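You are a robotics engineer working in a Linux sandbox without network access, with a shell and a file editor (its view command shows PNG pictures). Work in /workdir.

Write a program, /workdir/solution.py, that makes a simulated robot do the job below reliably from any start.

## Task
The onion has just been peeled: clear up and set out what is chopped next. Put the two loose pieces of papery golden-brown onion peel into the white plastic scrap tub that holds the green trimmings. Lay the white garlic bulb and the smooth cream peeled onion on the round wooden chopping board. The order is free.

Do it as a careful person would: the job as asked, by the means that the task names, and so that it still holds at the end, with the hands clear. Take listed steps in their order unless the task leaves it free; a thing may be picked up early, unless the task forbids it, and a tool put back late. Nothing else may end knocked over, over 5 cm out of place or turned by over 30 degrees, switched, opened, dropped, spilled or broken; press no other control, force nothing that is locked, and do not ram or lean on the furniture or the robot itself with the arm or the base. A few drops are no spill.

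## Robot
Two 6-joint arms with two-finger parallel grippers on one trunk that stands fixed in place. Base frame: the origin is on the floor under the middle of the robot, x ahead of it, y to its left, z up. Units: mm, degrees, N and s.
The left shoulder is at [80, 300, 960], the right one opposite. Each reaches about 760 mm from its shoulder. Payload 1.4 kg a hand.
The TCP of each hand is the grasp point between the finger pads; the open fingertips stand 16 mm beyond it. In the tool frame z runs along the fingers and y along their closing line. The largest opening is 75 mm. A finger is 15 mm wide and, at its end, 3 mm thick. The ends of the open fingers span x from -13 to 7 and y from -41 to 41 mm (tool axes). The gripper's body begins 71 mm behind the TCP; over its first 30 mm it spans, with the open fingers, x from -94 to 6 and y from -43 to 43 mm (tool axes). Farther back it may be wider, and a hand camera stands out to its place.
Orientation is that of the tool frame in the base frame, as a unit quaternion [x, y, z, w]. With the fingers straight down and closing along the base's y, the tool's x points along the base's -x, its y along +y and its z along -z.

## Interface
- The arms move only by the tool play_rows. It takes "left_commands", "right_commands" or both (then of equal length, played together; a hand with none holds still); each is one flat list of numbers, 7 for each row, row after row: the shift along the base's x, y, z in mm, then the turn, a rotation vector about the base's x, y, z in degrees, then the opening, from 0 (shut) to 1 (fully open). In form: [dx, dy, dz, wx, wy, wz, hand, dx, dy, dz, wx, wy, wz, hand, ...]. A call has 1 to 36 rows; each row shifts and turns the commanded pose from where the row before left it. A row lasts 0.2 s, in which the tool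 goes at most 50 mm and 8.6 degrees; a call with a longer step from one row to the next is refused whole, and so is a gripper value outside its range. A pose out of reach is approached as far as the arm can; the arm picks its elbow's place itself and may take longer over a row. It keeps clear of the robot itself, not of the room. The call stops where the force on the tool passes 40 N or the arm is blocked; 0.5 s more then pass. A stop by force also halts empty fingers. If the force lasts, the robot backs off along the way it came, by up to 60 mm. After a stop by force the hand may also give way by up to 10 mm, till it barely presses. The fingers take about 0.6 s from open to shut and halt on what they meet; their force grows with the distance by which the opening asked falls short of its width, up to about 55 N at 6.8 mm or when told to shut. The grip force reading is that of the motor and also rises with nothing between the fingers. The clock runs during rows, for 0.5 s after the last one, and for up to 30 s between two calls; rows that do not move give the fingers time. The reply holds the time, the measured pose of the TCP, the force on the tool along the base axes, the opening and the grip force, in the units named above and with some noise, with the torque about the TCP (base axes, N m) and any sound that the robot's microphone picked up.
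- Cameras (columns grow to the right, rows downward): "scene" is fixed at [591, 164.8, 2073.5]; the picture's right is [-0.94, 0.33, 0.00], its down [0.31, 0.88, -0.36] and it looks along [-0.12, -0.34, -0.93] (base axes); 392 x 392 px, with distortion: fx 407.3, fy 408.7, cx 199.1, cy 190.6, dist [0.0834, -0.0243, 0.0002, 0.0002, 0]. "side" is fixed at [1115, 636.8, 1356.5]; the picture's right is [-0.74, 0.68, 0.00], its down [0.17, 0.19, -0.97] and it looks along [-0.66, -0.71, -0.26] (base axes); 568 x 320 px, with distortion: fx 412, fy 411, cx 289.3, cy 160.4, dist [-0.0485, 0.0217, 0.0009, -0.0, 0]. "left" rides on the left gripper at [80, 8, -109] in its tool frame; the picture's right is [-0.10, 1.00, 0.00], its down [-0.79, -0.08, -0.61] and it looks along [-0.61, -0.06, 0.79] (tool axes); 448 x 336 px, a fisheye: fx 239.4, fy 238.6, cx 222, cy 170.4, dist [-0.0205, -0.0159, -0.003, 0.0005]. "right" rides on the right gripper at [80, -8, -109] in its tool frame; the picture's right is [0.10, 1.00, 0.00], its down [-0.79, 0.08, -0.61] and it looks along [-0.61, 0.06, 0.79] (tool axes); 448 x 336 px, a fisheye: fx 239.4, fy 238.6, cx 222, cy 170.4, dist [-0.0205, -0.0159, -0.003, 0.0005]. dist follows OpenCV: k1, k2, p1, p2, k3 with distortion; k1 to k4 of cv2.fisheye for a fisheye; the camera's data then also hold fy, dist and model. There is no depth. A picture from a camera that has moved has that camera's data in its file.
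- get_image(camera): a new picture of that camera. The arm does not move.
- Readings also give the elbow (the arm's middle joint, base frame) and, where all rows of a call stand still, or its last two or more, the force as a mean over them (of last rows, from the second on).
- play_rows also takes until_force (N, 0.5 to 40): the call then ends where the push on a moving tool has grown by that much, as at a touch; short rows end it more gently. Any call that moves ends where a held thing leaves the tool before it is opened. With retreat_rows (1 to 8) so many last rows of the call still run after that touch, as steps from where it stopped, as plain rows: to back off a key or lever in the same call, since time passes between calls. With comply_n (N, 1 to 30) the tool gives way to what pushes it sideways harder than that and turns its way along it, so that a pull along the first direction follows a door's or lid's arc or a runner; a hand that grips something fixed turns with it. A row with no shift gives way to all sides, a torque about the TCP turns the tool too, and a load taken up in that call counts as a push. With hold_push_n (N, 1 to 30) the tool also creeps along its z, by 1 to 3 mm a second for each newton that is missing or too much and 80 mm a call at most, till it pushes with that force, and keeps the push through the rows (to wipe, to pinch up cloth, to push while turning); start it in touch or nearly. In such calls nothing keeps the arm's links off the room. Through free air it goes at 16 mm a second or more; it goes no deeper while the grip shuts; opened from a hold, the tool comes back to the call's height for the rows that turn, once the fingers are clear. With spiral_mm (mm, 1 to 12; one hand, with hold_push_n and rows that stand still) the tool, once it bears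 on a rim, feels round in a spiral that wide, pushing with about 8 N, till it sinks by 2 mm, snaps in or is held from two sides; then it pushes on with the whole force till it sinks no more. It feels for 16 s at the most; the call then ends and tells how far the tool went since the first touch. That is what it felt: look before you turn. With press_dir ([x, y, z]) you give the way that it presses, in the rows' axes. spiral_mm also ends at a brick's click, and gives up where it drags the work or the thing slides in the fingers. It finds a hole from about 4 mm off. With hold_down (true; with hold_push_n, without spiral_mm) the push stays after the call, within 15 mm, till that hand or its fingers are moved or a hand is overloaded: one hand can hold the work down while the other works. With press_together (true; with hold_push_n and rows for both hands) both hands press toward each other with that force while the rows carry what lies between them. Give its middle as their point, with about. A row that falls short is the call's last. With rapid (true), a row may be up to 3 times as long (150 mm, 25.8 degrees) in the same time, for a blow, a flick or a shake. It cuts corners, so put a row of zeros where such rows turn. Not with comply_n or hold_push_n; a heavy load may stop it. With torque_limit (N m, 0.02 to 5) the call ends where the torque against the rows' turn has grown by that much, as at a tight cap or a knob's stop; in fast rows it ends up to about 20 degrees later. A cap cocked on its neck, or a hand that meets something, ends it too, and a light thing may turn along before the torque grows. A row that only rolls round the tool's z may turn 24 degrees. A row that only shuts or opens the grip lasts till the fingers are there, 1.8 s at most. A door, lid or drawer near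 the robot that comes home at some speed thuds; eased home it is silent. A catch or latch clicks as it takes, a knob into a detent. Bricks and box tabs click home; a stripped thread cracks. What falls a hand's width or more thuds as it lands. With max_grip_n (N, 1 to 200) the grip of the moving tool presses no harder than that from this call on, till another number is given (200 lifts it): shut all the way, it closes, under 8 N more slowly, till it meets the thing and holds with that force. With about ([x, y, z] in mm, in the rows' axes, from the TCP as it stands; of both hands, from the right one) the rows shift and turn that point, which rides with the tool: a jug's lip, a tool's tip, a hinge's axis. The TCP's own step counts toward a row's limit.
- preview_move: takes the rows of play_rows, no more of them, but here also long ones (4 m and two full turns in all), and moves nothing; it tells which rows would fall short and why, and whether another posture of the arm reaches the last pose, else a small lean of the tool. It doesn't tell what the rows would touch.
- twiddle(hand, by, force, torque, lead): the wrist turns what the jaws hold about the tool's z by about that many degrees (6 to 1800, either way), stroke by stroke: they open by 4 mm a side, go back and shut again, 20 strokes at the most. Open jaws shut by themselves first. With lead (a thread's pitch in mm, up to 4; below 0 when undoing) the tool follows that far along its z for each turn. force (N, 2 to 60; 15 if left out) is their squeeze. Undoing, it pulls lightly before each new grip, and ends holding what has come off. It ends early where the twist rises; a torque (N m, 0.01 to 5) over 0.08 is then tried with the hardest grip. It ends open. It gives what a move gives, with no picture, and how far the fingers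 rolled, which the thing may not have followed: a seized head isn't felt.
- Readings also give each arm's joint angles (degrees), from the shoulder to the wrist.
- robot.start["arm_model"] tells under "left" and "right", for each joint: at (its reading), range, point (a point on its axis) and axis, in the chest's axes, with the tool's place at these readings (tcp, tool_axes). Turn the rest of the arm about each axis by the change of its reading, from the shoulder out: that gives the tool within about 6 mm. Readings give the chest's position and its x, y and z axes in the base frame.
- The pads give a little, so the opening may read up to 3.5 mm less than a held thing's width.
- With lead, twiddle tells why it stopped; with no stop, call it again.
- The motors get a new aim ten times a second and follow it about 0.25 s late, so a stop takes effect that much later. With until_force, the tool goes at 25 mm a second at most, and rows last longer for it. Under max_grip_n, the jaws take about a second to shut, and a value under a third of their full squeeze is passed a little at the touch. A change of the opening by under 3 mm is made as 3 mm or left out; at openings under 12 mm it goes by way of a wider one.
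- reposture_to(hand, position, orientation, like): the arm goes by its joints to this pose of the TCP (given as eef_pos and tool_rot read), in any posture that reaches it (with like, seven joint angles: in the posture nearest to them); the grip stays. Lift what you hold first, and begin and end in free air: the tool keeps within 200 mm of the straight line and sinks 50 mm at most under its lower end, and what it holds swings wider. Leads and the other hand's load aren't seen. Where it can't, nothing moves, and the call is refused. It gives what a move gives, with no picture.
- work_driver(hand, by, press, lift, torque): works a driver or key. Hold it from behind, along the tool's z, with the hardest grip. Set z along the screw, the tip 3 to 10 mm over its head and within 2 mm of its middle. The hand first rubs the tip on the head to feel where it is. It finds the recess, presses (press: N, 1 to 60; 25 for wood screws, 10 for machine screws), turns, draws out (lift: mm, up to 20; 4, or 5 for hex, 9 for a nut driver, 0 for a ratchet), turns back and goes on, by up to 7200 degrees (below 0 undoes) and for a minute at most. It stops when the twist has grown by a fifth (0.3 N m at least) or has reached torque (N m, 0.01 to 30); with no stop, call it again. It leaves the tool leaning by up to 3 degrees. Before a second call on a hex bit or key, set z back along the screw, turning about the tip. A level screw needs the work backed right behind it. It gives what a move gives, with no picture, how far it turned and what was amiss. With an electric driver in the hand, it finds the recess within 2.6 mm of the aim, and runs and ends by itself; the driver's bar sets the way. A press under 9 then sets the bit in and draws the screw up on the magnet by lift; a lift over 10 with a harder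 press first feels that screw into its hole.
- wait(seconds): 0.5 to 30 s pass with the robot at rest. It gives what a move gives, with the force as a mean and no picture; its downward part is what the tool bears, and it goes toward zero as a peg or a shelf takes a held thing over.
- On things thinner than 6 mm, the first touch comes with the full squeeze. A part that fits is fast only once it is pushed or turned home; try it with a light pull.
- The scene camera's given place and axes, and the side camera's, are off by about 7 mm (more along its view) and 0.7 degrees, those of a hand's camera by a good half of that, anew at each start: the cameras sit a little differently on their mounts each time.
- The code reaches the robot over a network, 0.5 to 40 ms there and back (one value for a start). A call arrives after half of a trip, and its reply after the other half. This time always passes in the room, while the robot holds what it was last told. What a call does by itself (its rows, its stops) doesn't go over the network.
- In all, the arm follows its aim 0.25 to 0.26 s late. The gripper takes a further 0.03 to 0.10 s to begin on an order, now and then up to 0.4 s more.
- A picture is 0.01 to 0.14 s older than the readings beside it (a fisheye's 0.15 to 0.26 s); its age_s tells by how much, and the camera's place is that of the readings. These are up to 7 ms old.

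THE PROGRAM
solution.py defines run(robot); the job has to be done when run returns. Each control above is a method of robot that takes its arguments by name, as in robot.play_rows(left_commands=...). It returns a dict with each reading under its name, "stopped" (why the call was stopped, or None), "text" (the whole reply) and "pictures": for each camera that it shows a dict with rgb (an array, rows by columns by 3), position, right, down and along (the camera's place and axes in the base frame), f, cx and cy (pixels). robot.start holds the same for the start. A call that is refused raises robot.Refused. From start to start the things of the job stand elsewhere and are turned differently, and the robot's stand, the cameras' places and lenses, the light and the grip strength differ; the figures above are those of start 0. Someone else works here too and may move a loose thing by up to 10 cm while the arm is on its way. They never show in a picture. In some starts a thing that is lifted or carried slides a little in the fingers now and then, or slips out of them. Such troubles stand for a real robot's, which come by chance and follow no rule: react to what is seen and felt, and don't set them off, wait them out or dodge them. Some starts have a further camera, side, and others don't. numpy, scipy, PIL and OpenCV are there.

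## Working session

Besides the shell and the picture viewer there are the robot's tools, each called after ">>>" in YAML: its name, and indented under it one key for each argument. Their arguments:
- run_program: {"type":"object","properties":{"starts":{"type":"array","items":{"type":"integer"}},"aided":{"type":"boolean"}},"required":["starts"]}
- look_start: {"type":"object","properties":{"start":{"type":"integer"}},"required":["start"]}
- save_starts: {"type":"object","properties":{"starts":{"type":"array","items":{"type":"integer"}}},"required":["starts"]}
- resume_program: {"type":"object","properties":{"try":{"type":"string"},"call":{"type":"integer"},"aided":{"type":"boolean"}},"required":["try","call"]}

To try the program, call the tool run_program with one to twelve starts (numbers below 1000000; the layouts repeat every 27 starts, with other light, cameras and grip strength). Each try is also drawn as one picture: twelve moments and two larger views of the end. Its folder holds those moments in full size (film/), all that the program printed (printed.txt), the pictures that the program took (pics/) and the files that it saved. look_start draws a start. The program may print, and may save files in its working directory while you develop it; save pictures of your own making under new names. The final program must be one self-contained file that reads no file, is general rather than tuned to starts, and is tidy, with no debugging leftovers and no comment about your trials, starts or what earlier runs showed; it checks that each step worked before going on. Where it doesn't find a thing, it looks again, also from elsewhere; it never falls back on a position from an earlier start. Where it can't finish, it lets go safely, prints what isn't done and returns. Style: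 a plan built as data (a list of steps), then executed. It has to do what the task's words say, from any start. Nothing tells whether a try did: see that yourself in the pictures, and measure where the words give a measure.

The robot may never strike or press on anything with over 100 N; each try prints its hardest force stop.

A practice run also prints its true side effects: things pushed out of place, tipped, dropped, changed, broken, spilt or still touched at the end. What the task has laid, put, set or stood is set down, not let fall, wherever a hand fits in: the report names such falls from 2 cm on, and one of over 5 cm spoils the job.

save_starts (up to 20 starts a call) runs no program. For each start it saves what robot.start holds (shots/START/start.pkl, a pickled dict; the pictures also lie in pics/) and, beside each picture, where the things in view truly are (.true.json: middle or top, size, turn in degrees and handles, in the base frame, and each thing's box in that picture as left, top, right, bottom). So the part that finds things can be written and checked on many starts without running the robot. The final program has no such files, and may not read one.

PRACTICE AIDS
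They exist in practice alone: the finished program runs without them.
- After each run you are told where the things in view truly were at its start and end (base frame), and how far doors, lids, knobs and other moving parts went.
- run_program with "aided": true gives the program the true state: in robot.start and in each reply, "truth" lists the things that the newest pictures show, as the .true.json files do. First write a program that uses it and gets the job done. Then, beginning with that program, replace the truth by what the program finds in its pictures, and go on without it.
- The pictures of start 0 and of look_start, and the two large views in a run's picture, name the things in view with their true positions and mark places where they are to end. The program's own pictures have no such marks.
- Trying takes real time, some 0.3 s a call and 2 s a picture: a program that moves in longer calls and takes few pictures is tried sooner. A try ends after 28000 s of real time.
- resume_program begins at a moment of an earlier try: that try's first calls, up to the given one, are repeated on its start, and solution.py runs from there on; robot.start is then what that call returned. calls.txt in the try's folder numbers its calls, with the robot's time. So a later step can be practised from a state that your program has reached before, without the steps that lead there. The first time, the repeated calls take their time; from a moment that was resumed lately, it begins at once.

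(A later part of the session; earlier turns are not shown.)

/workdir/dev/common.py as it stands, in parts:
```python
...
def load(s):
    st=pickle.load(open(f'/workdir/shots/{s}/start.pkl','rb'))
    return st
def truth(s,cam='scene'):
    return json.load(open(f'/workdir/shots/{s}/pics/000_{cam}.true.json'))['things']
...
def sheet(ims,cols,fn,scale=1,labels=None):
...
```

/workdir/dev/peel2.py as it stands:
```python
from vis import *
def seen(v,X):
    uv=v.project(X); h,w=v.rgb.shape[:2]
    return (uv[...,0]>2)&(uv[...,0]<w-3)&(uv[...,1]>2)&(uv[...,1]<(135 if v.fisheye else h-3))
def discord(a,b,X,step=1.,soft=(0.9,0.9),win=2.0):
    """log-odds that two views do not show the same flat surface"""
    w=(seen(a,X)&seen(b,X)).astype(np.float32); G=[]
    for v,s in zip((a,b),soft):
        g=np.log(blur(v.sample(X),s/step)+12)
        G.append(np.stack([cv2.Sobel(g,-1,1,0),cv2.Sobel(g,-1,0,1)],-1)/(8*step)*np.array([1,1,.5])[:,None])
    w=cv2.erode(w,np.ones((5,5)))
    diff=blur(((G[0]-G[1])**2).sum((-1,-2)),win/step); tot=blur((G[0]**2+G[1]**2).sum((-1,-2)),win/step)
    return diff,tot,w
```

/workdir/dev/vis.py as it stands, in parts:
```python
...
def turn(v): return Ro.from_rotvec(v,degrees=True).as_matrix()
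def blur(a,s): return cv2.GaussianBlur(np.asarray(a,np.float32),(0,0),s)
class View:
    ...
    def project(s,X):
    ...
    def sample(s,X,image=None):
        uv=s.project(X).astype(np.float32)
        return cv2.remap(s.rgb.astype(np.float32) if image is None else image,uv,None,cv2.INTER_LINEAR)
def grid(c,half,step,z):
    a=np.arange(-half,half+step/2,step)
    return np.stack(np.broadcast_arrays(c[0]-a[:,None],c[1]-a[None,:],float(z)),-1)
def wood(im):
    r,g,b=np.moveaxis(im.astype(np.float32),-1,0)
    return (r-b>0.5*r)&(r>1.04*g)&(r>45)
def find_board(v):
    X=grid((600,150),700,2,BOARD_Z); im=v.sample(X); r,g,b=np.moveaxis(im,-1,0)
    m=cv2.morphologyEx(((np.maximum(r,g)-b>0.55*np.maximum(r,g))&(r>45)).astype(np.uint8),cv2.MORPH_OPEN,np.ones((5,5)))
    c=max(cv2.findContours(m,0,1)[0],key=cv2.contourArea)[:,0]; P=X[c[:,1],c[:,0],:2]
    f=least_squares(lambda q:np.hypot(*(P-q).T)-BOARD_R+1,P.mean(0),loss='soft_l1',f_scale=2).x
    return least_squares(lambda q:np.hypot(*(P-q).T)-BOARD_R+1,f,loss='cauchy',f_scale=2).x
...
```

View /tmp/a.png

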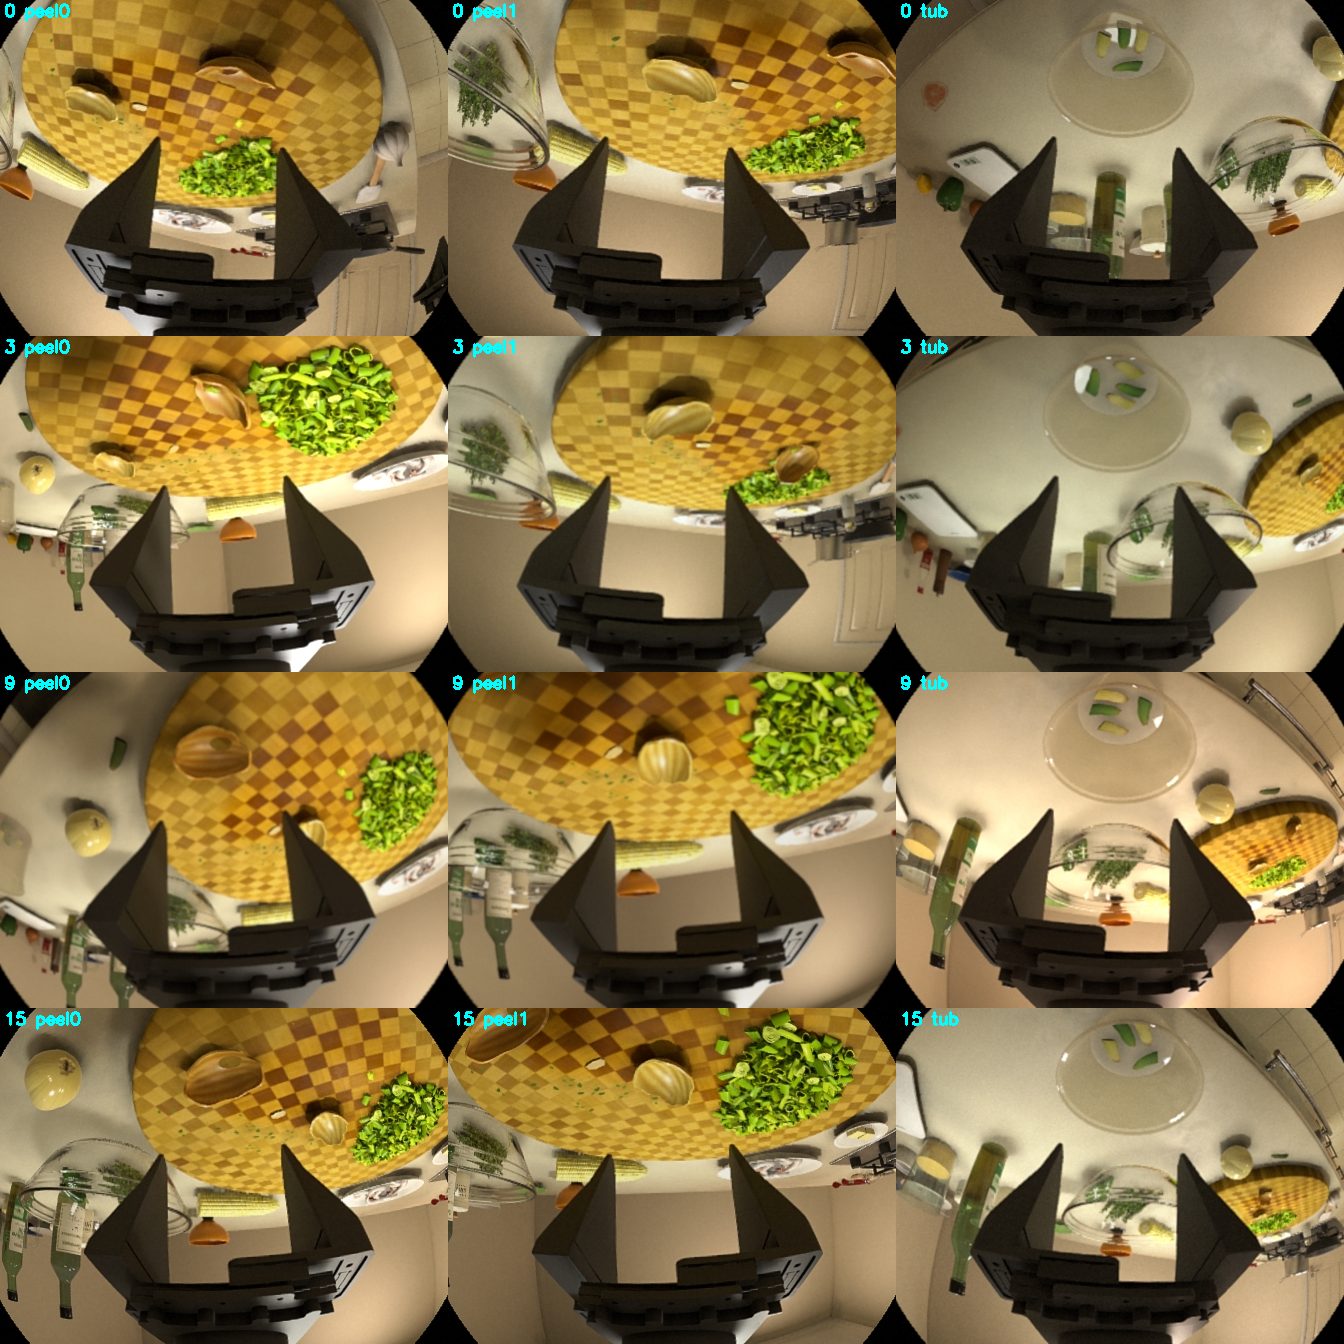

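```bash
cd /workdir/dev; cat > t_p3.py <<'E'
from common import *
from vis import *
from peel2 import seen
import sys
def odd(v,centre,X,soft=1.2):
    B=grid(centre,230,3,940); im=blur(v.rgb,soft); on=(np.hypot(*np.moveaxis(B[...,:2]-centre,-1,0))<215)&seen(v,B)
    c=v.sample(B,im); on&=cv2.erode(wood(c).astype(np.uint8),np.ones((3,3)))>0
    def F(c):
        r,g,b=np.moveaxis(c+1,-1,0); q=np.log(r/g); l=np.log(r/150)
        return np.stack([q*0+1,q,q*q,l,l*l,q*l],-1),b/r
    A,y=F(c[on]); w=np.ones(len(y))
    for i in range(6):
        k=np.linalg.lstsq(A*w[:,None],y*w,rcond=None)[0]; e=y-A@k; s=1.5*np.median(abs(e)); w=1/(1+(e/(2.5*s))**2)
    A,y=F(v.sample(X,im)); return (y-A@k),s
ims=[]
for d in sorted(glob.glob('../runs/005_*')):
    sc,T,out=pickle.load(open(d+'/reg.pkl','rb')); b=np.array([t['centre'] for t in T if 'board' in t['name']][0][:2])
    for i,t in enumerate([t for t in T if t['name']=='onion peel']):
        V=[o[2] for o in out['peel%d'%i]]; c=np.array(t['centre'])
        X=grid(c,70,1,950)
        ims.append(V[1].sample(X).astype(np.uint8))
        for v,so in ((V[1],1.2),(out['survey'][1][2],1.0),(sc,0.8)):
            e,s=odd(v,b,X,so); L=e/0.1
            im=np.stack([np.clip(L*255,0,255),np.clip(L*255-255,0,255),np.clip(-L*255,0,255)],-1).astype(np.uint8)
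            ims.append(im)
sheet(ims,8,'/tmp/a.png',1.0)
E
python3 t_p3.py
```

```text
(no output)
```

View /tmp/a.png

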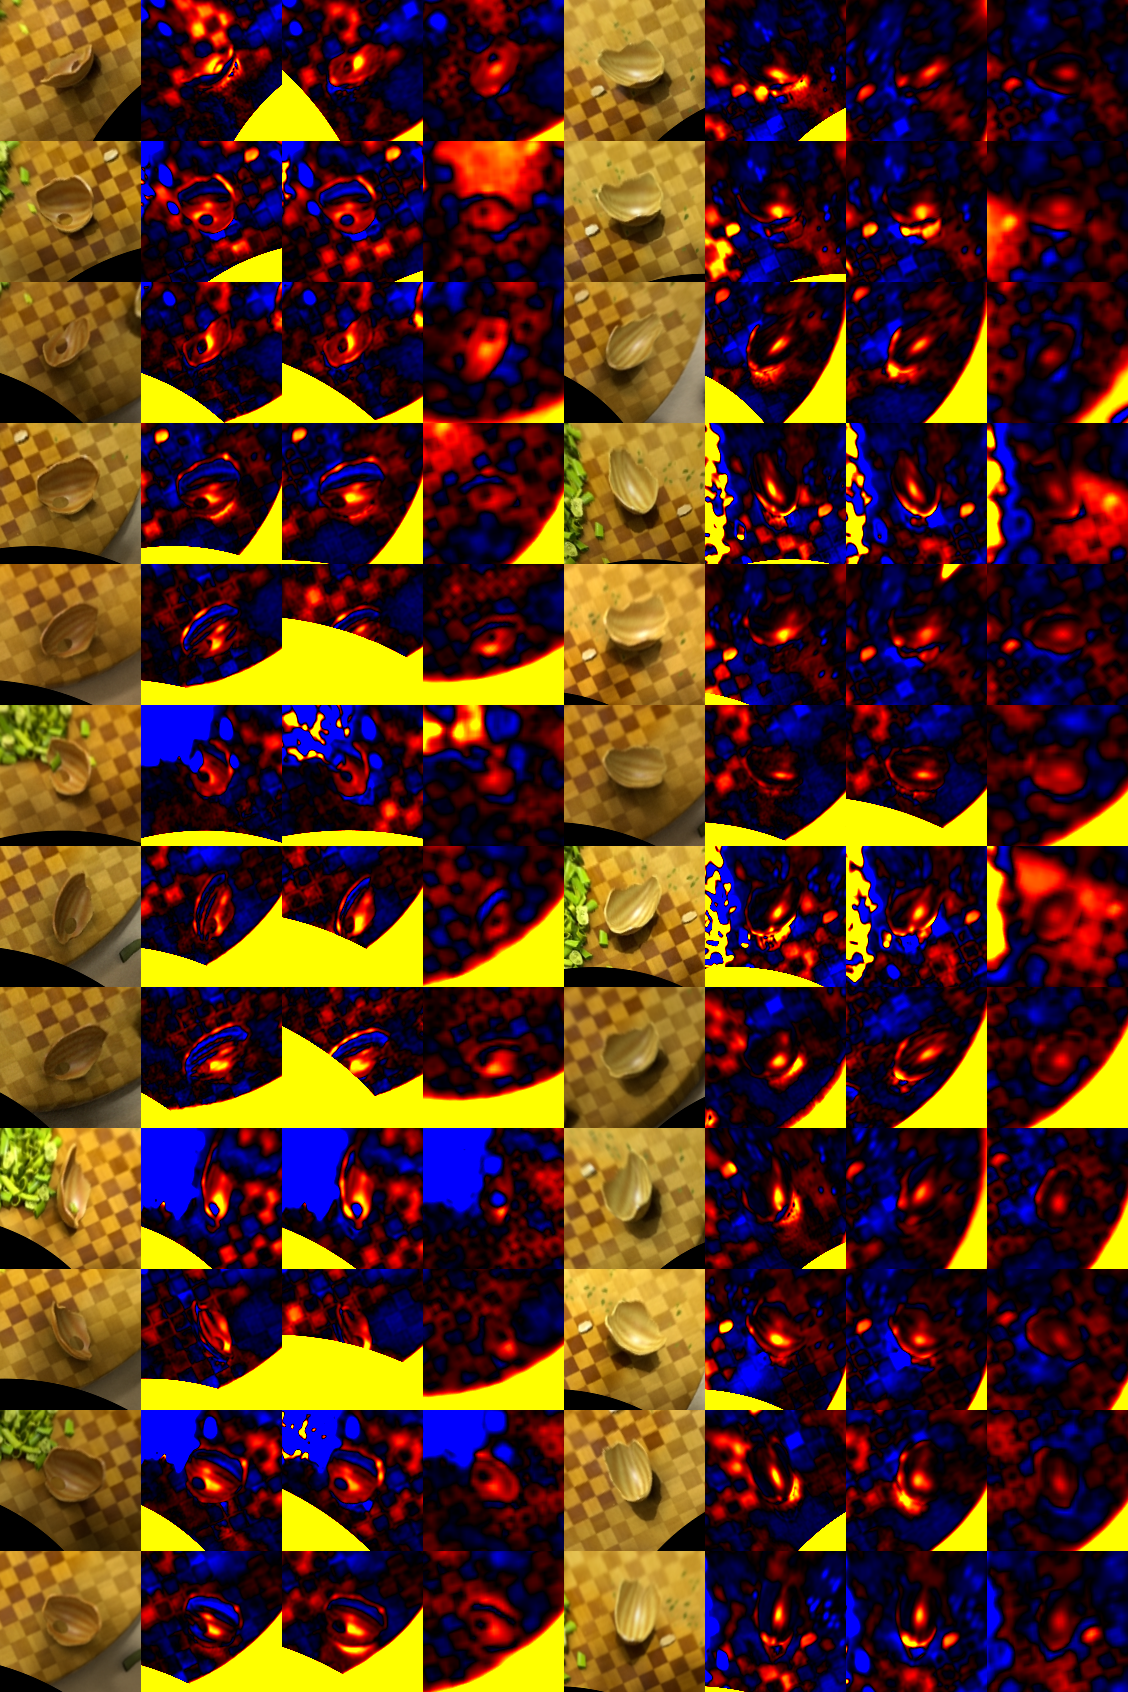

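```bash
cd /workdir/dev; cat > peel3.py <<'E'
from vis import *
def seen(v,X):
    uv=v.project(X); h,w=v.rgb.shape[:2]
    return (uv[...,0]>2)&(uv[...,0]<w-3)&(uv[...,1]>2)&(uv[...,1]<(135 if v.fisheye else h-3))
HEIGHTS=np.arange(0,37,3.)
def relief(views,centre,half,floor,step=1.5,soft=1.2,win=2.2,eps=0.02):
    X=grid(centre,half,step,floor); n=len(X); wide=grid(centre,half+step*30,step,floor); tex=[]
    for v in views:
        im=blur(v.sample(wide,blur(v.rgb,0.5)),soft/step); g=np.log(im+12)@np.array([.45,.45,.1],np.float32)
        w=cv2.erode((seen(v,wide)&(im[...,0]>0.98*im[...,1])).astype(np.uint8),np.ones((3,3))).astype(np.float32)
        f=np.dstack([cv2.Sobel(g,-1,1,0),cv2.Sobel(g,-1,0,1)])/(8*step)*w[...,None]
        tex.append(f/np.sqrt(blur((f*f).sum(-1),win/step)+(eps/2)**2)[...,None])
    def lift(v,a,h):
        k=(v.position[2]-floor)/(v.position[2]-floor-h); foot=(X[0,0,:2]-v.position[:2])/step
        A=np.array([[k,0,foot[1]*(1-k)+30],[0,k,foot[0]*(1-k)+30]])
        return cv2.warpAffine(a,A,(n,n),flags=cv2.INTER_LINEAR|cv2.WARP_INVERSE_MAP)
    pairs=list(itertools.combinations(range(len(views)),2)); agree=lambda a,b:blur((a*b).sum(-1),win/step)
    flat=[np.max([agree(a,b) for b in tex if b is not a],0) for a in tex]
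    flat=[np.mean([agree(a,b) for b in tex if b is not a],0)*.5+.5*f for a,f in zip(tex,flat)]
    out=[]
    for h in HEIGHTS:
        L=[lift(v,t,h) for v,t in zip(views,tex)]
        out.append(np.mean([agree(L[i],L[j]) for i,j in pairs],0)-np.mean([lift(v,f,h) for v,f in zip(views,flat)],0))
    return X,np.array(out)
E
cat > t_p4.py <<'E'
from common import *
from peel3 import *
from scipy.ndimage import map_coordinates
import sys,time
acc={0:[],1:[]}; ims=[]
for d in sorted(glob.glob('../runs/005_*')):
    sc,T,out=pickle.load(open(d+'/reg.pkl','rb'))
    for i,t in enumerate([t for t in T if t['name']=='onion peel']):
        V=[o[2] for o in out['peel%d'%i]]; c=np.array(t['centre']); t0=time.time()
        X,G=relief(V,c,75,940)
        a=np.arange(-45,45.1,1.5); u,v=np.meshgrid(a,a); y=np.radians(t['yaw'])
        dx=u*np.cos(y)-v*np.sin(y); dy=u*np.sin(y)+v*np.cos(y)
        acc[int(t['tilt']>0)].append([map_coordinates(g,[50-dx/1.5,50-dy/1.5],order=1) for g in G])
        ims.append(V[1].sample(grid(c,75,1.5,950)).astype(np.uint8))
        L=G[2:].max(0); im=np.stack([np.clip(L*400,0,255),0*L,np.clip(-L*400,0,255)],-1).astype(np.uint8)
        cv2.ellipse(im,(50,50),(21,14),-90-t['yaw'],0,360,(255,255,255),1); ims.append(im)
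print(time.time()-t0)
sheet(ims,8,'/tmp/a.png',1.5); ims=[]
for k in (0,1):
    for L in np.mean(acc[k],0): ims.append(np.stack([np.clip(L*600,0,255),0*L,np.clip(-L*400,0,255)],-1).astype(np.uint8))
    ims.append(ims[-1]*0)
sheet(ims,7,'/tmp/b.png',2.8,[int(h) for h in list(HEIGHTS)+[0]]*2)
E
python3 t_p4.py
```

```text
0.02746295928955078
```

View /tmp/a.png

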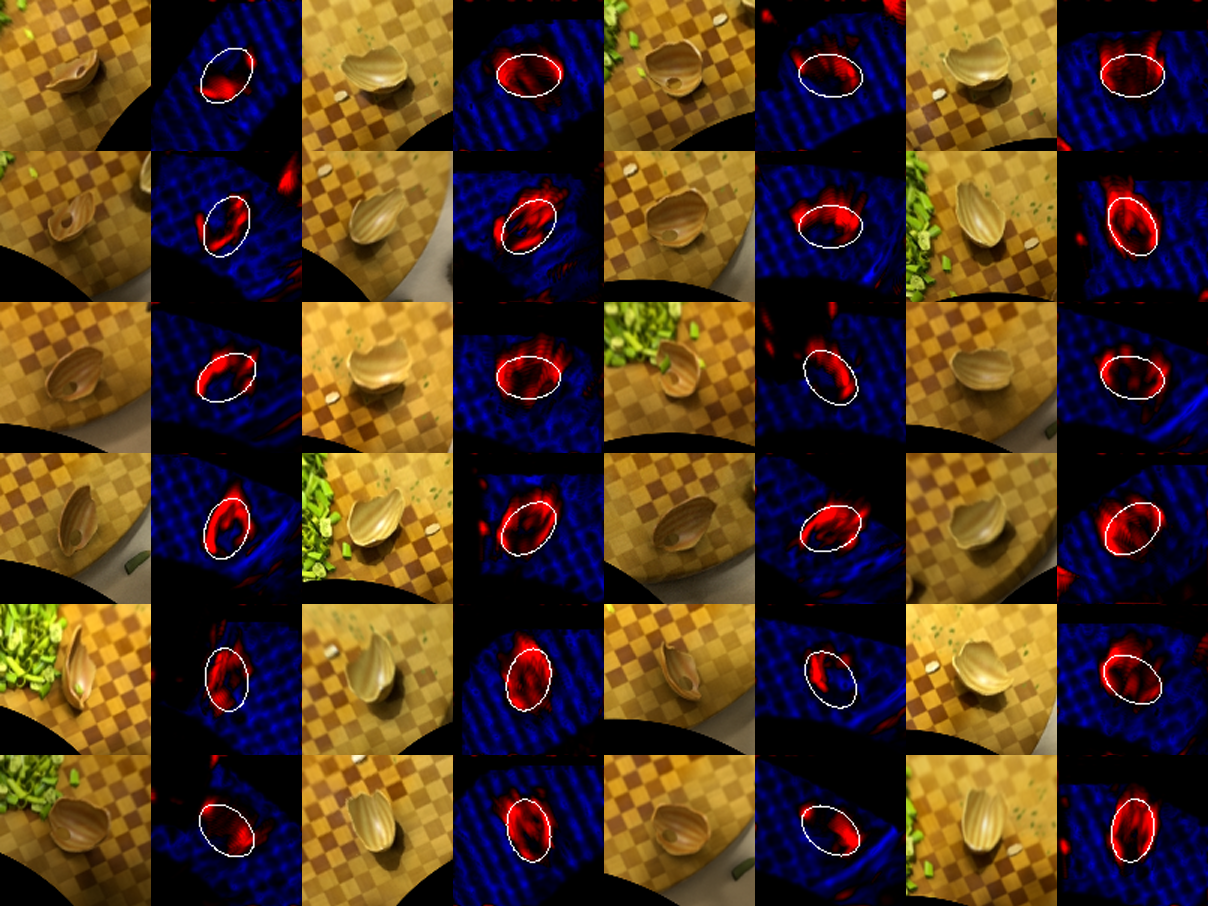

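View /tmp/b.png

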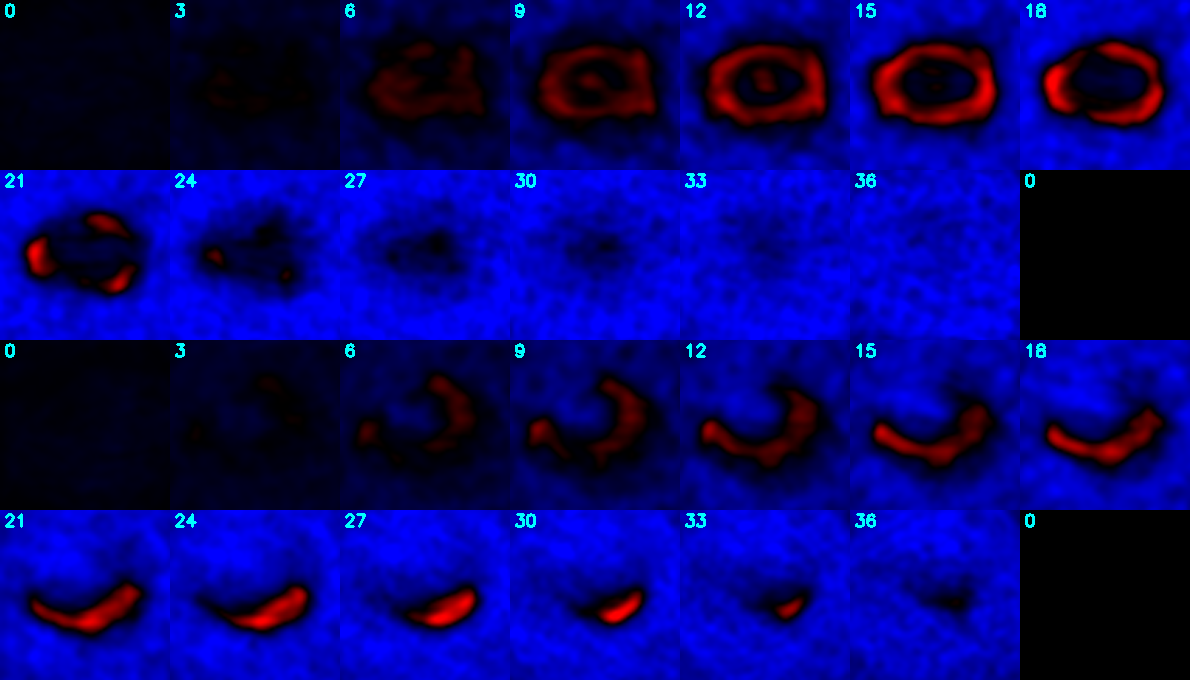

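```bash
cd /workdir/dev; cat >> peel3.py <<'E'
def shell(lean,yaw,size=(29,19,17),pitch=0):
    a,e=np.meshgrid(np.radians(np.arange(0,360,10)),np.radians([0,5,14,28,42,56]))
    P=np.stack([np.cos(a)*np.cos(e),np.sin(a)*np.cos(e),-np.sin(e)],-1).reshape(-1,3)*size
    P=P@turn([lean,0,0]).T@turn([0,pitch,0]).T; P[:,2]+=1-P[:,2].min() if lean else size[2]
    P[:,:2]-=(P[:,:2].max(0)+P[:,:2].min(0))/2
    return P@turn([0,0,yaw]).T
def fit_shell(X,G,at,span=21,leans=(0,25,50),size=(29,19,17)):
    step=X[0,0,0]-X[1,0,0]; n=int(span/step); m=int(34/step)+n
    G=np.pad(G,((0,0),(m,m),(m,m))); i,j=np.round((X[0,0,:2]-at[:2])/step).astype(int)
    W=np.lib.stride_tricks.sliding_window_view(G[:,i:i+2*m+1,j:j+2*m+1],(2*n+1,2*n+1),(1,2)); best=(-9,)
    for lean in leans:
        for yaw in range(0,360 if lean else 180,10):
            P=shell(lean,yaw,size); k=np.clip(np.round(P[:,2]/3),0,len(G)-1).astype(int); a,b=(m-n-np.round(P[:,:2]/step).astype(int)).T
            S=W[k,a,b].mean(0); a,b=np.unravel_index(S.argmax(),S.shape)
            if S[a,b]>best[0]: best=(S[a,b],X[0,0,:2]-step*np.array([i+a-n,j+b-n]),yaw,lean)
    return best
E
cat > t_p5.py <<'E'
from common import *
from peel3 import *
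import sys,time
np.set_printoptions(precision=1,suppress=True,linewidth=200)
D=[pickle.load(open(d+'/reg.pkl','rb')) for d in sorted(glob.glob('../runs/005_*'))]
def test(sel,verbose=False,fk={},**kw):
    E={0:[],1:[]}
    for sc,T,out in D:
        for i,t in enumerate([t for t in T if t['name']=='onion peel']):
            V=sel(out,i,sc); c=np.array(t['centre'])
            X,G=relief(V,c,75,940,**kw); f=fit_shell(X,G,c,**fk)
            e=(turn([0,0,-t['yaw']])@np.r_[f[1]-c[:2],0])[:2]
            E[int(t['tilt']>0)].append([*e,(f[2]-t['yaw']+90)%180-90,f[3],f[0]*100])
    for k in E:
        a=np.array(E[k]); print('  ',k,'mean',a.mean(0),'sd',a.std(0),'minscore %.1f'%a[:,4].min())
        if verbose: print(a.T)
near=lambda out,i,sc:[o[2] for o in out['peel%d'%i]]
surv=lambda out,i,sc:[o[2] for o in out['survey']]
if __name__=='__main__':
    test(near,True); print('survey'); test(surv,True)
    print('both'); test(lambda out,i,sc:near(out,i,sc)+surv(out,i,sc)[1:2],True)
    print('scene'); test(lambda out,i,sc:near(out,i,sc)+[sc],True)
    for size in [(28,18,17),(30,20,18),(30,18,20),(27,17,15)]:
        print(size); test(near,fk=dict(size=size))
E
time python3 t_p5.py
```

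```text
   0 mean [ 0.4 -0.1  2.8  6.2 16.9] sd [ 1.8  2.7  7.9 10.8  4.7] minscore 11.8
[[  3.    0.    3.2  -2.1   1.5  -1.8  -0.9  -1.   -1.    1.3   2.9   0. ]
 [ -0.    4.5  -5.3  -0.5   4.5   1.2  -3.2  -1.1  -1.9   0.8  -0.7   0. ]
 [ 10.   10.   -5.    8.   10.   -9.   -3.  -11.    6.   13.    6.   -1. ]
 [  0.    0.    0.    0.    0.   25.    0.    0.   25.   25.    0.    0. ]
 [ 14.4  11.8  17.   25.6  11.9  12.8  19.9  14.4  16.   13.   21.8  24.6]]
   1 mean [ 0.3  2.2 -7.2 43.8  7.3] sd [ 6.4  7.  15.7 10.8  8.5] minscore -3.7
[[ -0.8  -6.1   0.5  -1.5  -0.8  -6.4   4.2  -0.6  19.3  -1.8  -3.9   1.7]
 [  3.3  12.9  -8.1   0.   -1.3  -0.2   1.5  -1.4  18.5  -2.4   6.6  -2.5]
 [-10.   17.  -25.   -1.   -1.    7.  -10.   -3.  -48.   -8.    2.   -6. ]
 [ 50.   50.   25.   50.   25.   50.   50.   50.   25.   50.   50.   50. ]
 [ -3.7  -0.4   2.4   4.2  19.7   8.7  23.1  19.6   1.2   0.7   4.6   7.2]]
survey
   0 mean [ 0.2 -0.2 -3.8 12.5 15.7] sd [ 2.3  3.2 10.9 12.5  5.1] minscore 7.7
[[  3.   -3.    3.2  -2.1  -3.   -2.    0.1   2.1  -1.4   2.5   1.8   1.5]
 [ -0.    7.5  -5.3  -0.5   0.    2.7  -4.2   0.1  -0.4  -3.8   1.1   0.2]
 [  0.    0.   -5.    8.  -20.   -9.  -13.  -11.    6.    3.   16.  -21. ]
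 [  0.   25.    0.    0.   25.   25.    0.   25.    0.    0.   25.   25. ]
 [ 12.   10.8  16.4  24.7   7.7  11.1  16.8  22.5  22.1  11.4  14.9  18.3]]
   1 mean [-1.1  3.2 -0.5 45.8  9.2] sd [ 3.5  9.5 17.   9.3  5.7] minscore -0.0
[[  1.    1.7   1.2  -2.8  -1.3  -4.2  -0.9   1.4   2.8  -3.6 -10.    1.7]
 [ -1.1  -1.3  -6.1  12.1   0.8  -0.1  -1.9  -0.6  -1.9  29.5  11.1  -2.5]
 [-20.   -3.  -15.    9.  -11.   -3.    0.   -3.  -18.   42.   22.   -6. ]
 [ 25.   50.   50.   50.   50.   50.   25.   50.   50.   50.   50.   50. ]
 [  4.7   4.6   6.9   9.9   8.7   9.1  19.8  20.6  11.5  -0.    6.1   8.6]]
both
   0 mean [ 0.9  0.5  3.7  2.1 10. ] sd [1.6 2.9 6.2 6.9 3.2] minscore 4.6
[[ 3.   0.   3.2 -2.1  1.5  0.6 -0.9  1.   0.   1.3  2.9  0. ]
 [-0.   4.5 -5.3 -0.5  4.5  4.7 -3.2  1.1  0.   0.8 -0.7  0. ]
 [10.  10.  -5.   8.  10.   1.  -3.  -1.  -4.  13.   6.  -1. ]
 [ 0.   0.   0.   0.   0.   0.   0.   0.   0.  25.   0.   0. ]
 [10.2  7.   8.  14.8  4.6  6.8 11.1 12.6 11.8  6.3 12.9 13.8]]
   1 mean [  1.1   0.9 -11.3  43.8   1.5] sd [ 6.4  6.2 14.  10.8  5.8] minscore -9.8
[[ -2.3   1.7   0.5  -1.5  -1.3  -5.3   4.2  -0.6  20.7  -0.9  -3.9   1.7]
 [ -1.9  -1.3  -8.1   1.5   0.8  -1.2   1.5  -1.4  18.3  -1.2   6.6  -2.5]
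 [-20.  -13.  -25.  -11.   -1.    7.  -10.   -3.  -48.   -8.    2.   -6. ]
 [ 25.   50.   25.   50.   50.   50.   50.   50.   25.   50.   50.   50. ]
 [ -9.8  -1.4  -2.4   3.7  10.9   1.4   8.9   9.7   0.4  -3.9  -1.5   2.6]]
scene
   0 mean [ 0.8 -0.4  2.   4.2 16. ] sd [1.3 1.9 7.3 9.3 2.8] minscore 9.4
[[ 3.   0.   2.1 -0.8  1.5 -1.5  0.1  1.   0.   1.3  2.5  0. ]
 [-1.5  3.  -4.2 -1.3  1.5 -0.3 -2.1  1.1  0.   0.8 -2.2  0. ]
 [10.  10.  -5.   8.  10.  -9.  -3.  -1.  -4.  13.  -4.  -1. ]
 [ 0.   0.   0.   0.   0.  25.   0.   0.   0.  25.   0.   0. ]
 [13.6 17.1  9.4 19.1 16.5 15.4 14.6 19.3 15.3 16.9 15.5 19.9]]
   1 mean [-1.1 -2.5 -9.7 35.4  4.3] sd [ 2.9  2.4  8.9 12.3  5.9] minscore -6.6
[[  1.1  -1.1  -2.9  -3.   -3.6  -3.1   4.2  -5.1   1.5   1.4  -4.5   1.7]
 [  1.   -3.2  -8.   -1.4  -3.1  -3.3   1.5  -4.4  -0.2  -3.   -4.   -2.5]
 [-20.  -23.  -15.   -1.   -1.  -23.  -10.    7.   -8.   -8.   -8.   -6. ]
 [ 50.   25.   25.   25.   25.   25.   50.   25.   50.   50.   25.   50. ]
 [ -3.3   6.7  -6.6   1.8   5.7   9.9   9.7   8.1   1.1  -0.6   4.1  15. ]]
(28, 18, 17)
   0 mean [ 0.5 -0.5  0.3  4.2 17.2] sd [ 2.1  2.5 10.2  9.3  5. ] minscore 11.5
   1 mean [-0.2  0.6 -8.  45.8  9. ] sd [2.5 3.2 7.5 9.3 8.1] minscore -1.0
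(30, 20, 18)
   0 mean [ 0.5 -0.2  0.3  2.1 16.7] sd [1.8 2.6 5.3 6.9 4.6] minscore 11.2
   1 mean [  0.4   0.7 -10.5  33.3   4.9] sd [ 7.2  7.5 23.5 15.6  8.5] minscore -7.2
(30, 18, 20)
   0 mean [ 0.8 -0.3  0.3  4.2 14.7] sd [1.9 2.4 6.8 9.3 4.1] minscore 9.9
   1 mean [ 0.8  0.9 -7.2 43.8  5.2] sd [ 5.8  6.2 15.3 10.8  9.2] minscore -8.9
(27, 17, 15)
   0 mean [ 1.  -0.3 -0.5  2.1 18. ] sd [ 2.4  2.7 15.2  6.9  5.4] minscore 10.3
   1 mean [-0.   1.3 -8.8 47.9 11.3] sd [4.2 3.2 9.8 6.9 8.1] minscore 1.9
real	0m10.337s
user	0m9.711s
sys	0m0.707s
```

```bash
cd /workdir/dev; cat > t_p6.py <<'E'
from t_p5 import *
import peel3
from scipy.ndimage import maximum_filter, gaussian_filter
C={}
sels={'near':near,'surv':surv,'near+sc':lambda out,i,sc:near(out,i,sc)+[sc],'surv+sc':lambda out,i,sc:surv(out,i,sc)+[sc]}
def test2(post,names=sels,fk={},verbose=False,**kw):
    for nm in names:
        E={0:[],1:[]}
        for s,(sc,T,out) in enumerate(D):
            for i,t in enumerate([t for t in T if t['name']=='onion peel']):
                c=np.array(t['centre']); key=(nm,s,i,str(kw))
                if key not in C: C[key]=relief(sels[nm](out,i,sc),c,75,940,**kw)
                X,G=C[key]; f=fit_shell(X,post(G),c,**fk)
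                e=(turn([0,0,-t['yaw']])@np.r_[f[1]-c[:2],0])[:2]
                E[int(t['tilt']>0)].append([*e,(f[2]-t['yaw']+90)%180-90,f[0]*100])
        print('  %-8s'%nm,*['| mean %s sd %s min %.0f'%(np.mean(a,0),np.std(a,0),np.min(a,0)[3]) for a in E.values()])
if __name__=='__main__':
  for name,post in [('dil',lambda G:maximum_filter(G,3)),('dilz',lambda G:maximum_filter(G,(3,1,1))),('clip',lambda G:np.maximum(G,-0.05)),('dil+clip',lambda G:np.maximum(maximum_filter(G,3),-0.05)),('dilz+clip0',lambda G:np.maximum(maximum_filter(G,(3,1,1)),0))]:
    for size in [(29,19,17),(28,18,16)]:
        print(name,size); test2(post,fk=dict(size=size,leans=(0,25,45)))
E
time python3 t_p6.py
```

```text
dil (29, 19, 17)
  near     | mean [ 0.4  0.1  0.3 34.2] sd [2.  3.2 9.8 7.1] min 24 | mean [-0.5  0.2 -8.  27.3] sd [2.  3.3 5.4 9.6] min 17
  surv     | mean [ 0.3 -0.5 -0.5 31.3] sd [ 4.   6.2 20.6  8.3] min 17 | mean [  1.3   0.8 -11.3  24.3] sd [ 2.5  4.2  8.9 10. ] min 4
  near+sc  | mean [ 1.1 -0.7  0.3 35.1] sd [1.7 2.3 7.6 3.9] min 28 | mean [ -1.3  -1.7 -13.8  23.6] sd [2.7 2.3 7.  4.8] min 14
  surv+sc  | mean [ 0.3 -0.7 -0.5 32.6] sd [ 3.   2.4 12.8  3.5] min 26 | mean [  0.5  -0.7 -13.8  21.3] sd [3.3 2.5 8.2 6.6] min 5
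dil (28, 18, 16)
  near     | mean [ 1.1  0.2 -0.5 33.9] sd [ 2.4  3.2 12.6  7.7] min 23 | mean [  0.    0.1 -11.3  28.5] sd [2.5 2.7 6.8 9.8] min 18
  surv     | mean [-0.9  0.8  5.3 31.9] sd [ 6.   7.6 24.2  8.3] min 19 | mean [  2.8   2.3 -13.8  25.3] sd [ 3.1  5.5  9.9 10.8] min 4
  near+sc  | mean [ 1.5 -1.  -2.2 35.9] sd [ 2.5  2.6 12.2  4.6] min 29 | mean [ -0.1   0.2 -13.8  25. ] sd [2.7 2.3 7.2 4.6] min 16
  surv+sc  | mean [ 0.4 -0.8 -3.  32.9] sd [ 3.9  2.6 18.6  3.5] min 27 | mean [  1.5  -0.1 -14.7  22.5] sd [2.9 2.  7.9 6.9] min 5
dilz (29, 19, 17)
  near     | mean [ 0.4  0.   0.3 26.2] sd [1.9 2.7 8.9 5.9] min 18 | mean [-0.6 -0.1 -7.2 18.1] sd [2.3 3.3 5.7 8.4] min 10
  surv     | mean [ 0.6  0.2 -0.5 23.8] sd [ 3.3  5.9 17.4  7.1] min 12 | mean [ 0.2  2.  -3.8 16.6] sd [ 2.9  6.6 15.8  8. ] min 0
  near+sc  | mean [ 0.5 -0.7 -0.5 27.1] sd [2.1 2.3 6.9 3.6] min 19 | mean [ -1.   -2.4 -11.3  15. ] sd [2.6 2.1 6.2 5.1] min 5
  surv+sc  | mean [ 0.1 -0.4 -1.3 25.1] sd [2.4 2.4 8.9 3.2] min 17 | mean [-1.9 -1.  -9.7 13.6] sd [ 7.2  3.  11.3  5.5] min 1
dilz (28, 18, 16)
  near     | mean [ 0.5 -0.2 -2.2 25.9] sd [ 2.6  3.  11.6  6.5] min 16 | mean [-0.9  0.6 -7.2 20.1] sd [2.6 3.4 6.  8.5] min 11
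  surv     | mean [ 0.1 -0.  -1.3 24.3] sd [ 4.6  7.2 23.6  7.3] min 14 | mean [ 0.4  2.9 -5.5 17.9] sd [ 4.5  6.6 14.   8.5] min 0
  near+sc  | mean [ 1.  -0.6 -0.5 28.1] sd [1.9 2.5 6.8 4. ] min 22 | mean [-0.9 -0.5 -9.7 16.7] sd [2.2 2.5 4.7 4.8] min 7
  surv+sc  | mean [ 0.4 -0.6  2.  25.5] sd [ 2.8  2.5 10.7  3.3] min 20 | mean [-1.8  0.3 -8.8 15. ] sd [ 7.   2.5 10.   6. ] min 1
clip (29, 19, 17)
  near     | mean [ 0.4 -0.1  2.  17.8] sd [2.  3.1 7.3 4.7] min 13 | mean [ -0.1  -1.2 -12.2  12.9] sd [ 5.   3.7 12.1  6.5] min 5
  surv     | mean [ 0.3  0.1 -3.  16.4] sd [ 2.   3.3 10.1  5.2] min 8 | mean [-0.1  0.6 -9.7 12.1] sd [ 3.4  4.5 12.6  5.7] min 1
  near+sc  | mean [ 0.7 -0.3  2.  17.6] sd [1.6 2.1 7.3 2.3] min 12 | mean [ -1.1  -2.4 -10.5  10.7] sd [ 2.5  2.8 10.2  3. ] min 6
  surv+sc  | mean [-0.1 -0.5  1.2 16.8] sd [1.6 2.1 8.4 2.2] min 11 | mean [-1.  -1.4 -6.3  9.9] sd [2.3 2.2 5.2 3.5] min 1
clip (28, 18, 16)
  near     | mean [ 0.6 -0.7 -0.5 19. ] sd [ 2.1  2.8 10.2  5.5] min 12 | mean [  0.6  -0.4 -14.7  13.9] sd [ 5.   4.  12.6  6.5] min 7
  surv     | mean [ 0.6 -0.1  1.2 17.1] sd [ 3.9  6.5 20.9  5.8] min 8 | mean [  0.6   0.5 -13.   12.9] sd [2.8 2.9 9.9 6.4] min 1
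  near+sc  | mean [ 0.8 -0.7  1.2 19.3] sd [1.7 2.  8.1 2.6] min 14 | mean [ -0.5  -1.8 -10.5  11.8] sd [2.9 2.6 6.6 3.2] min 7
  surv+sc  | mean [ 0.6 -0.4 -1.3 17.6] sd [ 2.3  2.1 10.6  2.5] min 12 | mean [  1.7  -0.8 -13.8  10.7] sd [ 4.3  2.5 10.7  4. ] min 1
dil+clip (29, 19, 17)
  near     | mean [ 0.4  0.1  0.3 34.3] sd [2.  3.2 9.8 7.2] min 24 | mean [  0.8  -0.8 -13.8  27.9] sd [ 4.4  3.5 11.   9.3] min 18
  surv     | mean [-0.1 -0.8 -1.3 31.4] sd [ 3.9  6.5 21.2  8.2] min 17 | mean [  1.3   0.9 -11.3  24.7] sd [2.6 4.2 8.9 9.7] min 6
  near+sc  | mean [ 1.1 -0.7  0.3 35.1] sd [1.7 2.3 7.6 3.9] min 29 | mean [ -1.   -1.7 -12.2  24.5] sd [2.5 2.7 5.7 4.3] min 17
  surv+sc  | mean [ 0.3 -0.7 -0.5 32.7] sd [ 3.   2.4 12.8  3.5] min 26 | mean [  1.4  -0.7 -15.5  22.1] sd [4.  2.4 9.5 6.2] min 7
dil+clip (28, 18, 16)
  near     | mean [ 0.7 -0.3 -0.5 34.1] sd [ 2.5  2.9 12.6  7.6] min 23 | mean [  0.8  -0.1 -13.8  29.1] sd [ 4.4  3.5 12.2  9.5] min 19
  surv     | mean [-1.2  0.1  4.5 32.1] sd [ 6.3  6.9 27.3  8.2] min 19 | mean [  2.9   2.3 -13.8  25.6] sd [ 3.   5.5  6.9 10.5] min 6
  near+sc  | mean [ 1.5 -1.  -2.2 35.9] sd [ 2.5  2.6 12.2  4.6] min 29 | mean [  0.2   0.1 -14.7  25.6] sd [2.6 2.3 7.1 4.2] min 18
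  surv+sc  | mean [ 0.4 -0.8 -3.  32.9] sd [ 3.9  2.6 18.6  3.5] min 27 | mean [  2.1  -0.2 -16.3  23.3] sd [3.8 2.  8.3 6.5] min 7
dilz+clip0 (29, 19, 17)
  near     | mean [ 0.2  0.1 -0.5 26.8] sd [2.  2.7 8.5 5.8] min 19 | mean [  0.3  -0.9 -12.2  21.1] sd [ 4.9  4.  11.5  7.4] min 14
  surv     | mean [  0.3  -0.6 -13.   24.5] sd [ 5.3  6.5 29.1  6.8] min 13 | mean [  1.5   0.3 -14.7  18.7] sd [ 3.9  4.4 18.4  7.4] min 4
  near+sc  | mean [ 0.4 -0.8  0.3 27.6] sd [2.  2.1 7.  3.5] min 20 | mean [ -1.2  -2.5 -10.5  18.8] sd [2.6 2.2 4.5 3.8] min 13
  surv+sc  | mean [ 0.  -0.7 -3.  25.8] sd [2.6 2.  9.5 2.9] min 19 | mean [  2.   -2.2 -16.3  16.9] sd [ 3.8  2.6 11.   4.9] min 5
dilz+clip0 (28, 18, 16)
  near     | mean [ 0.2 -0.4 -3.  26.5] sd [ 2.2  2.7 10.1  6.1] min 18 | mean [  0.5  -0.  -11.3  22.3] sd [4.9 3.5 9.4 7.7] min 14
  surv     | mean [ 0.8 -0.9 -8.8 25.1] sd [ 6.6  6.9 30.5  6.7] min 15 | mean [  2.8   1.1 -17.2  19.6] sd [ 4.2  4.8 18.4  8. ] min 5
  near+sc  | mean [ 1.2 -0.7 -0.5 28.4] sd [2.3 2.5 8.8 3.9] min 22 | mean [-0.6 -0.7 -9.7 19.7] sd [2.5 2.6 4.7 3.8] min 13
  surv+sc  | mean [ 0.4 -0.8  0.3 26.1] sd [ 2.8  2.5 11.7  3.1] min 21 | mean [  3.   -0.9 -18.   18. ] sd [ 5.   2.2 12.   5.3] min 5
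real	0m21.536s
user	0m21.135s
sys	0m0.441s
```

```bash
cd /workdir/dev; cat > t_lay.py <<'E'
from common import *
for s in range(27):
    T=truth(s); g=lambda n:[t for t in T if n in t['name']]
    b=g('board')[0]['centre']; rr=lambda c:'%d/%d'%tuple(np.hypot(c[0]-60,c[1]-300*k) for k in(1,-1))
    st=load(s)
    line=f"{s:2d} b {b[0]:.0f},{b[1]:.0f} "
    for n in ('tub','peeled','garlic b','onion peel'):
        for t in g(n): c=t['centre']; line+=f"| {n[:3]} {c[0]:.0f},{c[1]:.0f} r{rr(c)}"+(f" y{t['yaw']:.0f}" if n=='onion peel' else '')
    print(line,'side' in st['pictures'], 'z0 %.0f'%st['left_eef_pos'][2])
E
python3 t_lay.py
cat > t_top2.py <<'E'
from common import *
from vis import *
ims=[]
for s in (0,3,9,12,15,21):
    st=load(s); v=View(st['pictures']['scene']); b=find_board(v)
    im=v.sample(grid(b+[30,-150],560,2.5,925)).astype(np.uint8)[70:380]; ims.append(im)
sheet(ims,3,'/tmp/a.png',1.1,[0,3,9,12,15,21])
E
python3 t_top2.py
```

```text
 0 b 586,50 | tub 439,-497 r882/427| pee 462,-232 r666/407| gar 370,210 r322/596| oni 453,-6 r498/490 y140| oni 570,-79 r635/555 y-90 True z0 1033
 1 b 636,400 | tub 478,-86 r568/469| pee 512,118 r487/615| gar 420,560 r444/932| oni 578,411 r529/879 y137| oni 575,275 r515/771 y-158 True z0 884
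 2 b 636,300 | tub 445,-139 r583/417| pee 512,18 r532/552| gar 420,460 r393/840| oni 534,322 r474/782 y-137| oni 499,207 r448/670 y-101 True z0 884
 3 b 636,100 | tub 456,-357 r767/400| pee 512,-182 r660/467| gar 420,260 r362/665| oni 555,107 r531/640 y8| oni 570,-39 r612/572 y164 True z0 888
 4 b 636,300 | tub 435,-259 r673/377| pee 512,18 r532/552| gar 420,460 r393/840| oni 473,227 r419/669 y38| oni 588,167 r544/704 y57 True z0 885
 5 b 636,400 | tub 496,-5 r532/526| pee 512,118 r487/615| gar 420,560 r444/932| oni 585,417 r537/888 y-45| oni 594,275 r534/784 y176 True z0 884
 6 b 636,100 | tub 498,-349 r782/440| pee 512,-182 r660/467| gar 420,260 r362/665| oni 526,109 r503/620 y-132| oni 524,-9 r557/547 y14 True z0 886
 7 b 586,150 | tub 439,-301 r710/379| pee 462,-132 r590/435| gar 370,310 r310/684| oni 457,159 r421/606 y-79| oni 506,62 r505/574 y169 True z0 1033
 8 b 586,350 | tub 402,-136 r554/379| pee 462,68 r464/545| gar 370,510 r374/867| oni 576,319 r516/805 y121| oni 519,215 r466/689 y-175 True z0 1033
 9 b 636,300 | tub 451,-158 r602/415| pee 512,18 r532/552| gar 420,460 r393/840| oni 483,195 r435/651 y-124| oni 618,252 r560/784 y-9 True z0 885
10 b 636,300 | tub 433,-116 r558/415| pee 512,18 r532/552| gar 420,460 r393/840| oni 533,163 r492/661 y90| oni 525,235 r469/708 y1 True z0 888
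11 b 636,-100 | tub 491,-621 r1016/537| pee 512,-382 r818/459| gar 420,60 r432/509| oni 544,-142 r655/509 y-97| oni 620,-229 r770/564 y-90 True z0 886
12 b 636,150 | tub 483,-395 r813/433| pee 512,-132 r625/482| gar 420,310 r360/708| oni 492,112 r471/596 y155| oni 542,21 r556/579 y135 True z0 884
13 b 636,400 | tub 467,-125 r588/443| pee 512,118 r487/615| gar 420,560 r444/932| oni 614,371 r558/870 y8| oni 532,266 r473/736 y-106 True z0 885
14 b 636,300 | tub 475,-197 r647/427| pee 512,18 r532/552| gar 420,460 r393/840| oni 512,175 r468/655 y-177| oni 544,252 r486/734 y176 True z0 885
15 b 636,400 | tub 447,-133 r580/421| pee 512,118 r487/615| gar 420,560 r444/932| oni 543,267 r484/744 y-89| oni 618,371 r562/872 y-148 True z0 884
16 b 636,300 | tub 457,-238 r668/401| pee 512,18 r532/552| gar 420,460 r393/840| oni 482,314 r422/745 y125| oni 599,264 r540/780 y113 True z0 884
17 b 636,300 | tub 454,-218 r650/402| pee 512,18 r532/552| gar 420,460 r393/840| oni 482,189 r436/645 y170| oni 592,161 r549/703 y-84 True z0 885
18 b 636,300 | tub 450,-255 r678/392| pee 512,18 r532/552| gar 420,460 r393/840| oni 459,248 r402/677 y-59| oni 620,171 r574/731 y-90 True z0 884
19 b 636,150 | tub 470,-294 r721/410| pee 512,-132 r625/482| gar 420,310 r360/708| oni 588,137 r552/685 y161| oni 514,34 r526/563 y-22 True z0 885
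20 b 636,400 | tub 459,-27 r515/483| pee 512,118 r487/615| gar 420,560 r444/932| oni 514,279 r454/735 y-35| oni 620,271 r560/799 y-90 True z0 885
21 b 636,300 | tub 465,-197 r641/417| pee 512,18 r532/552| gar 420,460 r393/840| oni 484,189 r438/647 y-20| oni 603,276 r543/791 y133 True z0 887
22 b 636,400 | tub 445,-53 r522/457| pee 512,118 r487/615| gar 420,560 r444/932| oni 526,411 r479/850 y-126| oni 578,264 r519/765 y-53 True z0 886
23 b 636,300 | tub 460,-234 r667/405| pee 512,18 r532/552| gar 420,460 r393/840| oni 482,296 r422/730 y-178| oni 613,256 r554/784 y-90 True z0 885
24 b 636,0 | tub 453,-463 r858/425| pee 512,-282 r736/452| gar 420,160 r386/584| oni 480,-15 r525/507 y101| oni 544,-129 r646/513 y71 True z0 887
25 b 636,100 | tub 491,-393 r816/440| pee 512,-182 r660/467| gar 420,260 r362/665| oni 455,63 r460/536 y-67| oni 509,-31 r557/523 y131 True z0 885
26 b 636,150 | tub 482,-393 r811/432| pee 512,-132 r625/482| gar 420,310 r360/708| oni 510,90 r496/595 y-88| oni 508,11 r533/545 y7 True z0 888
```

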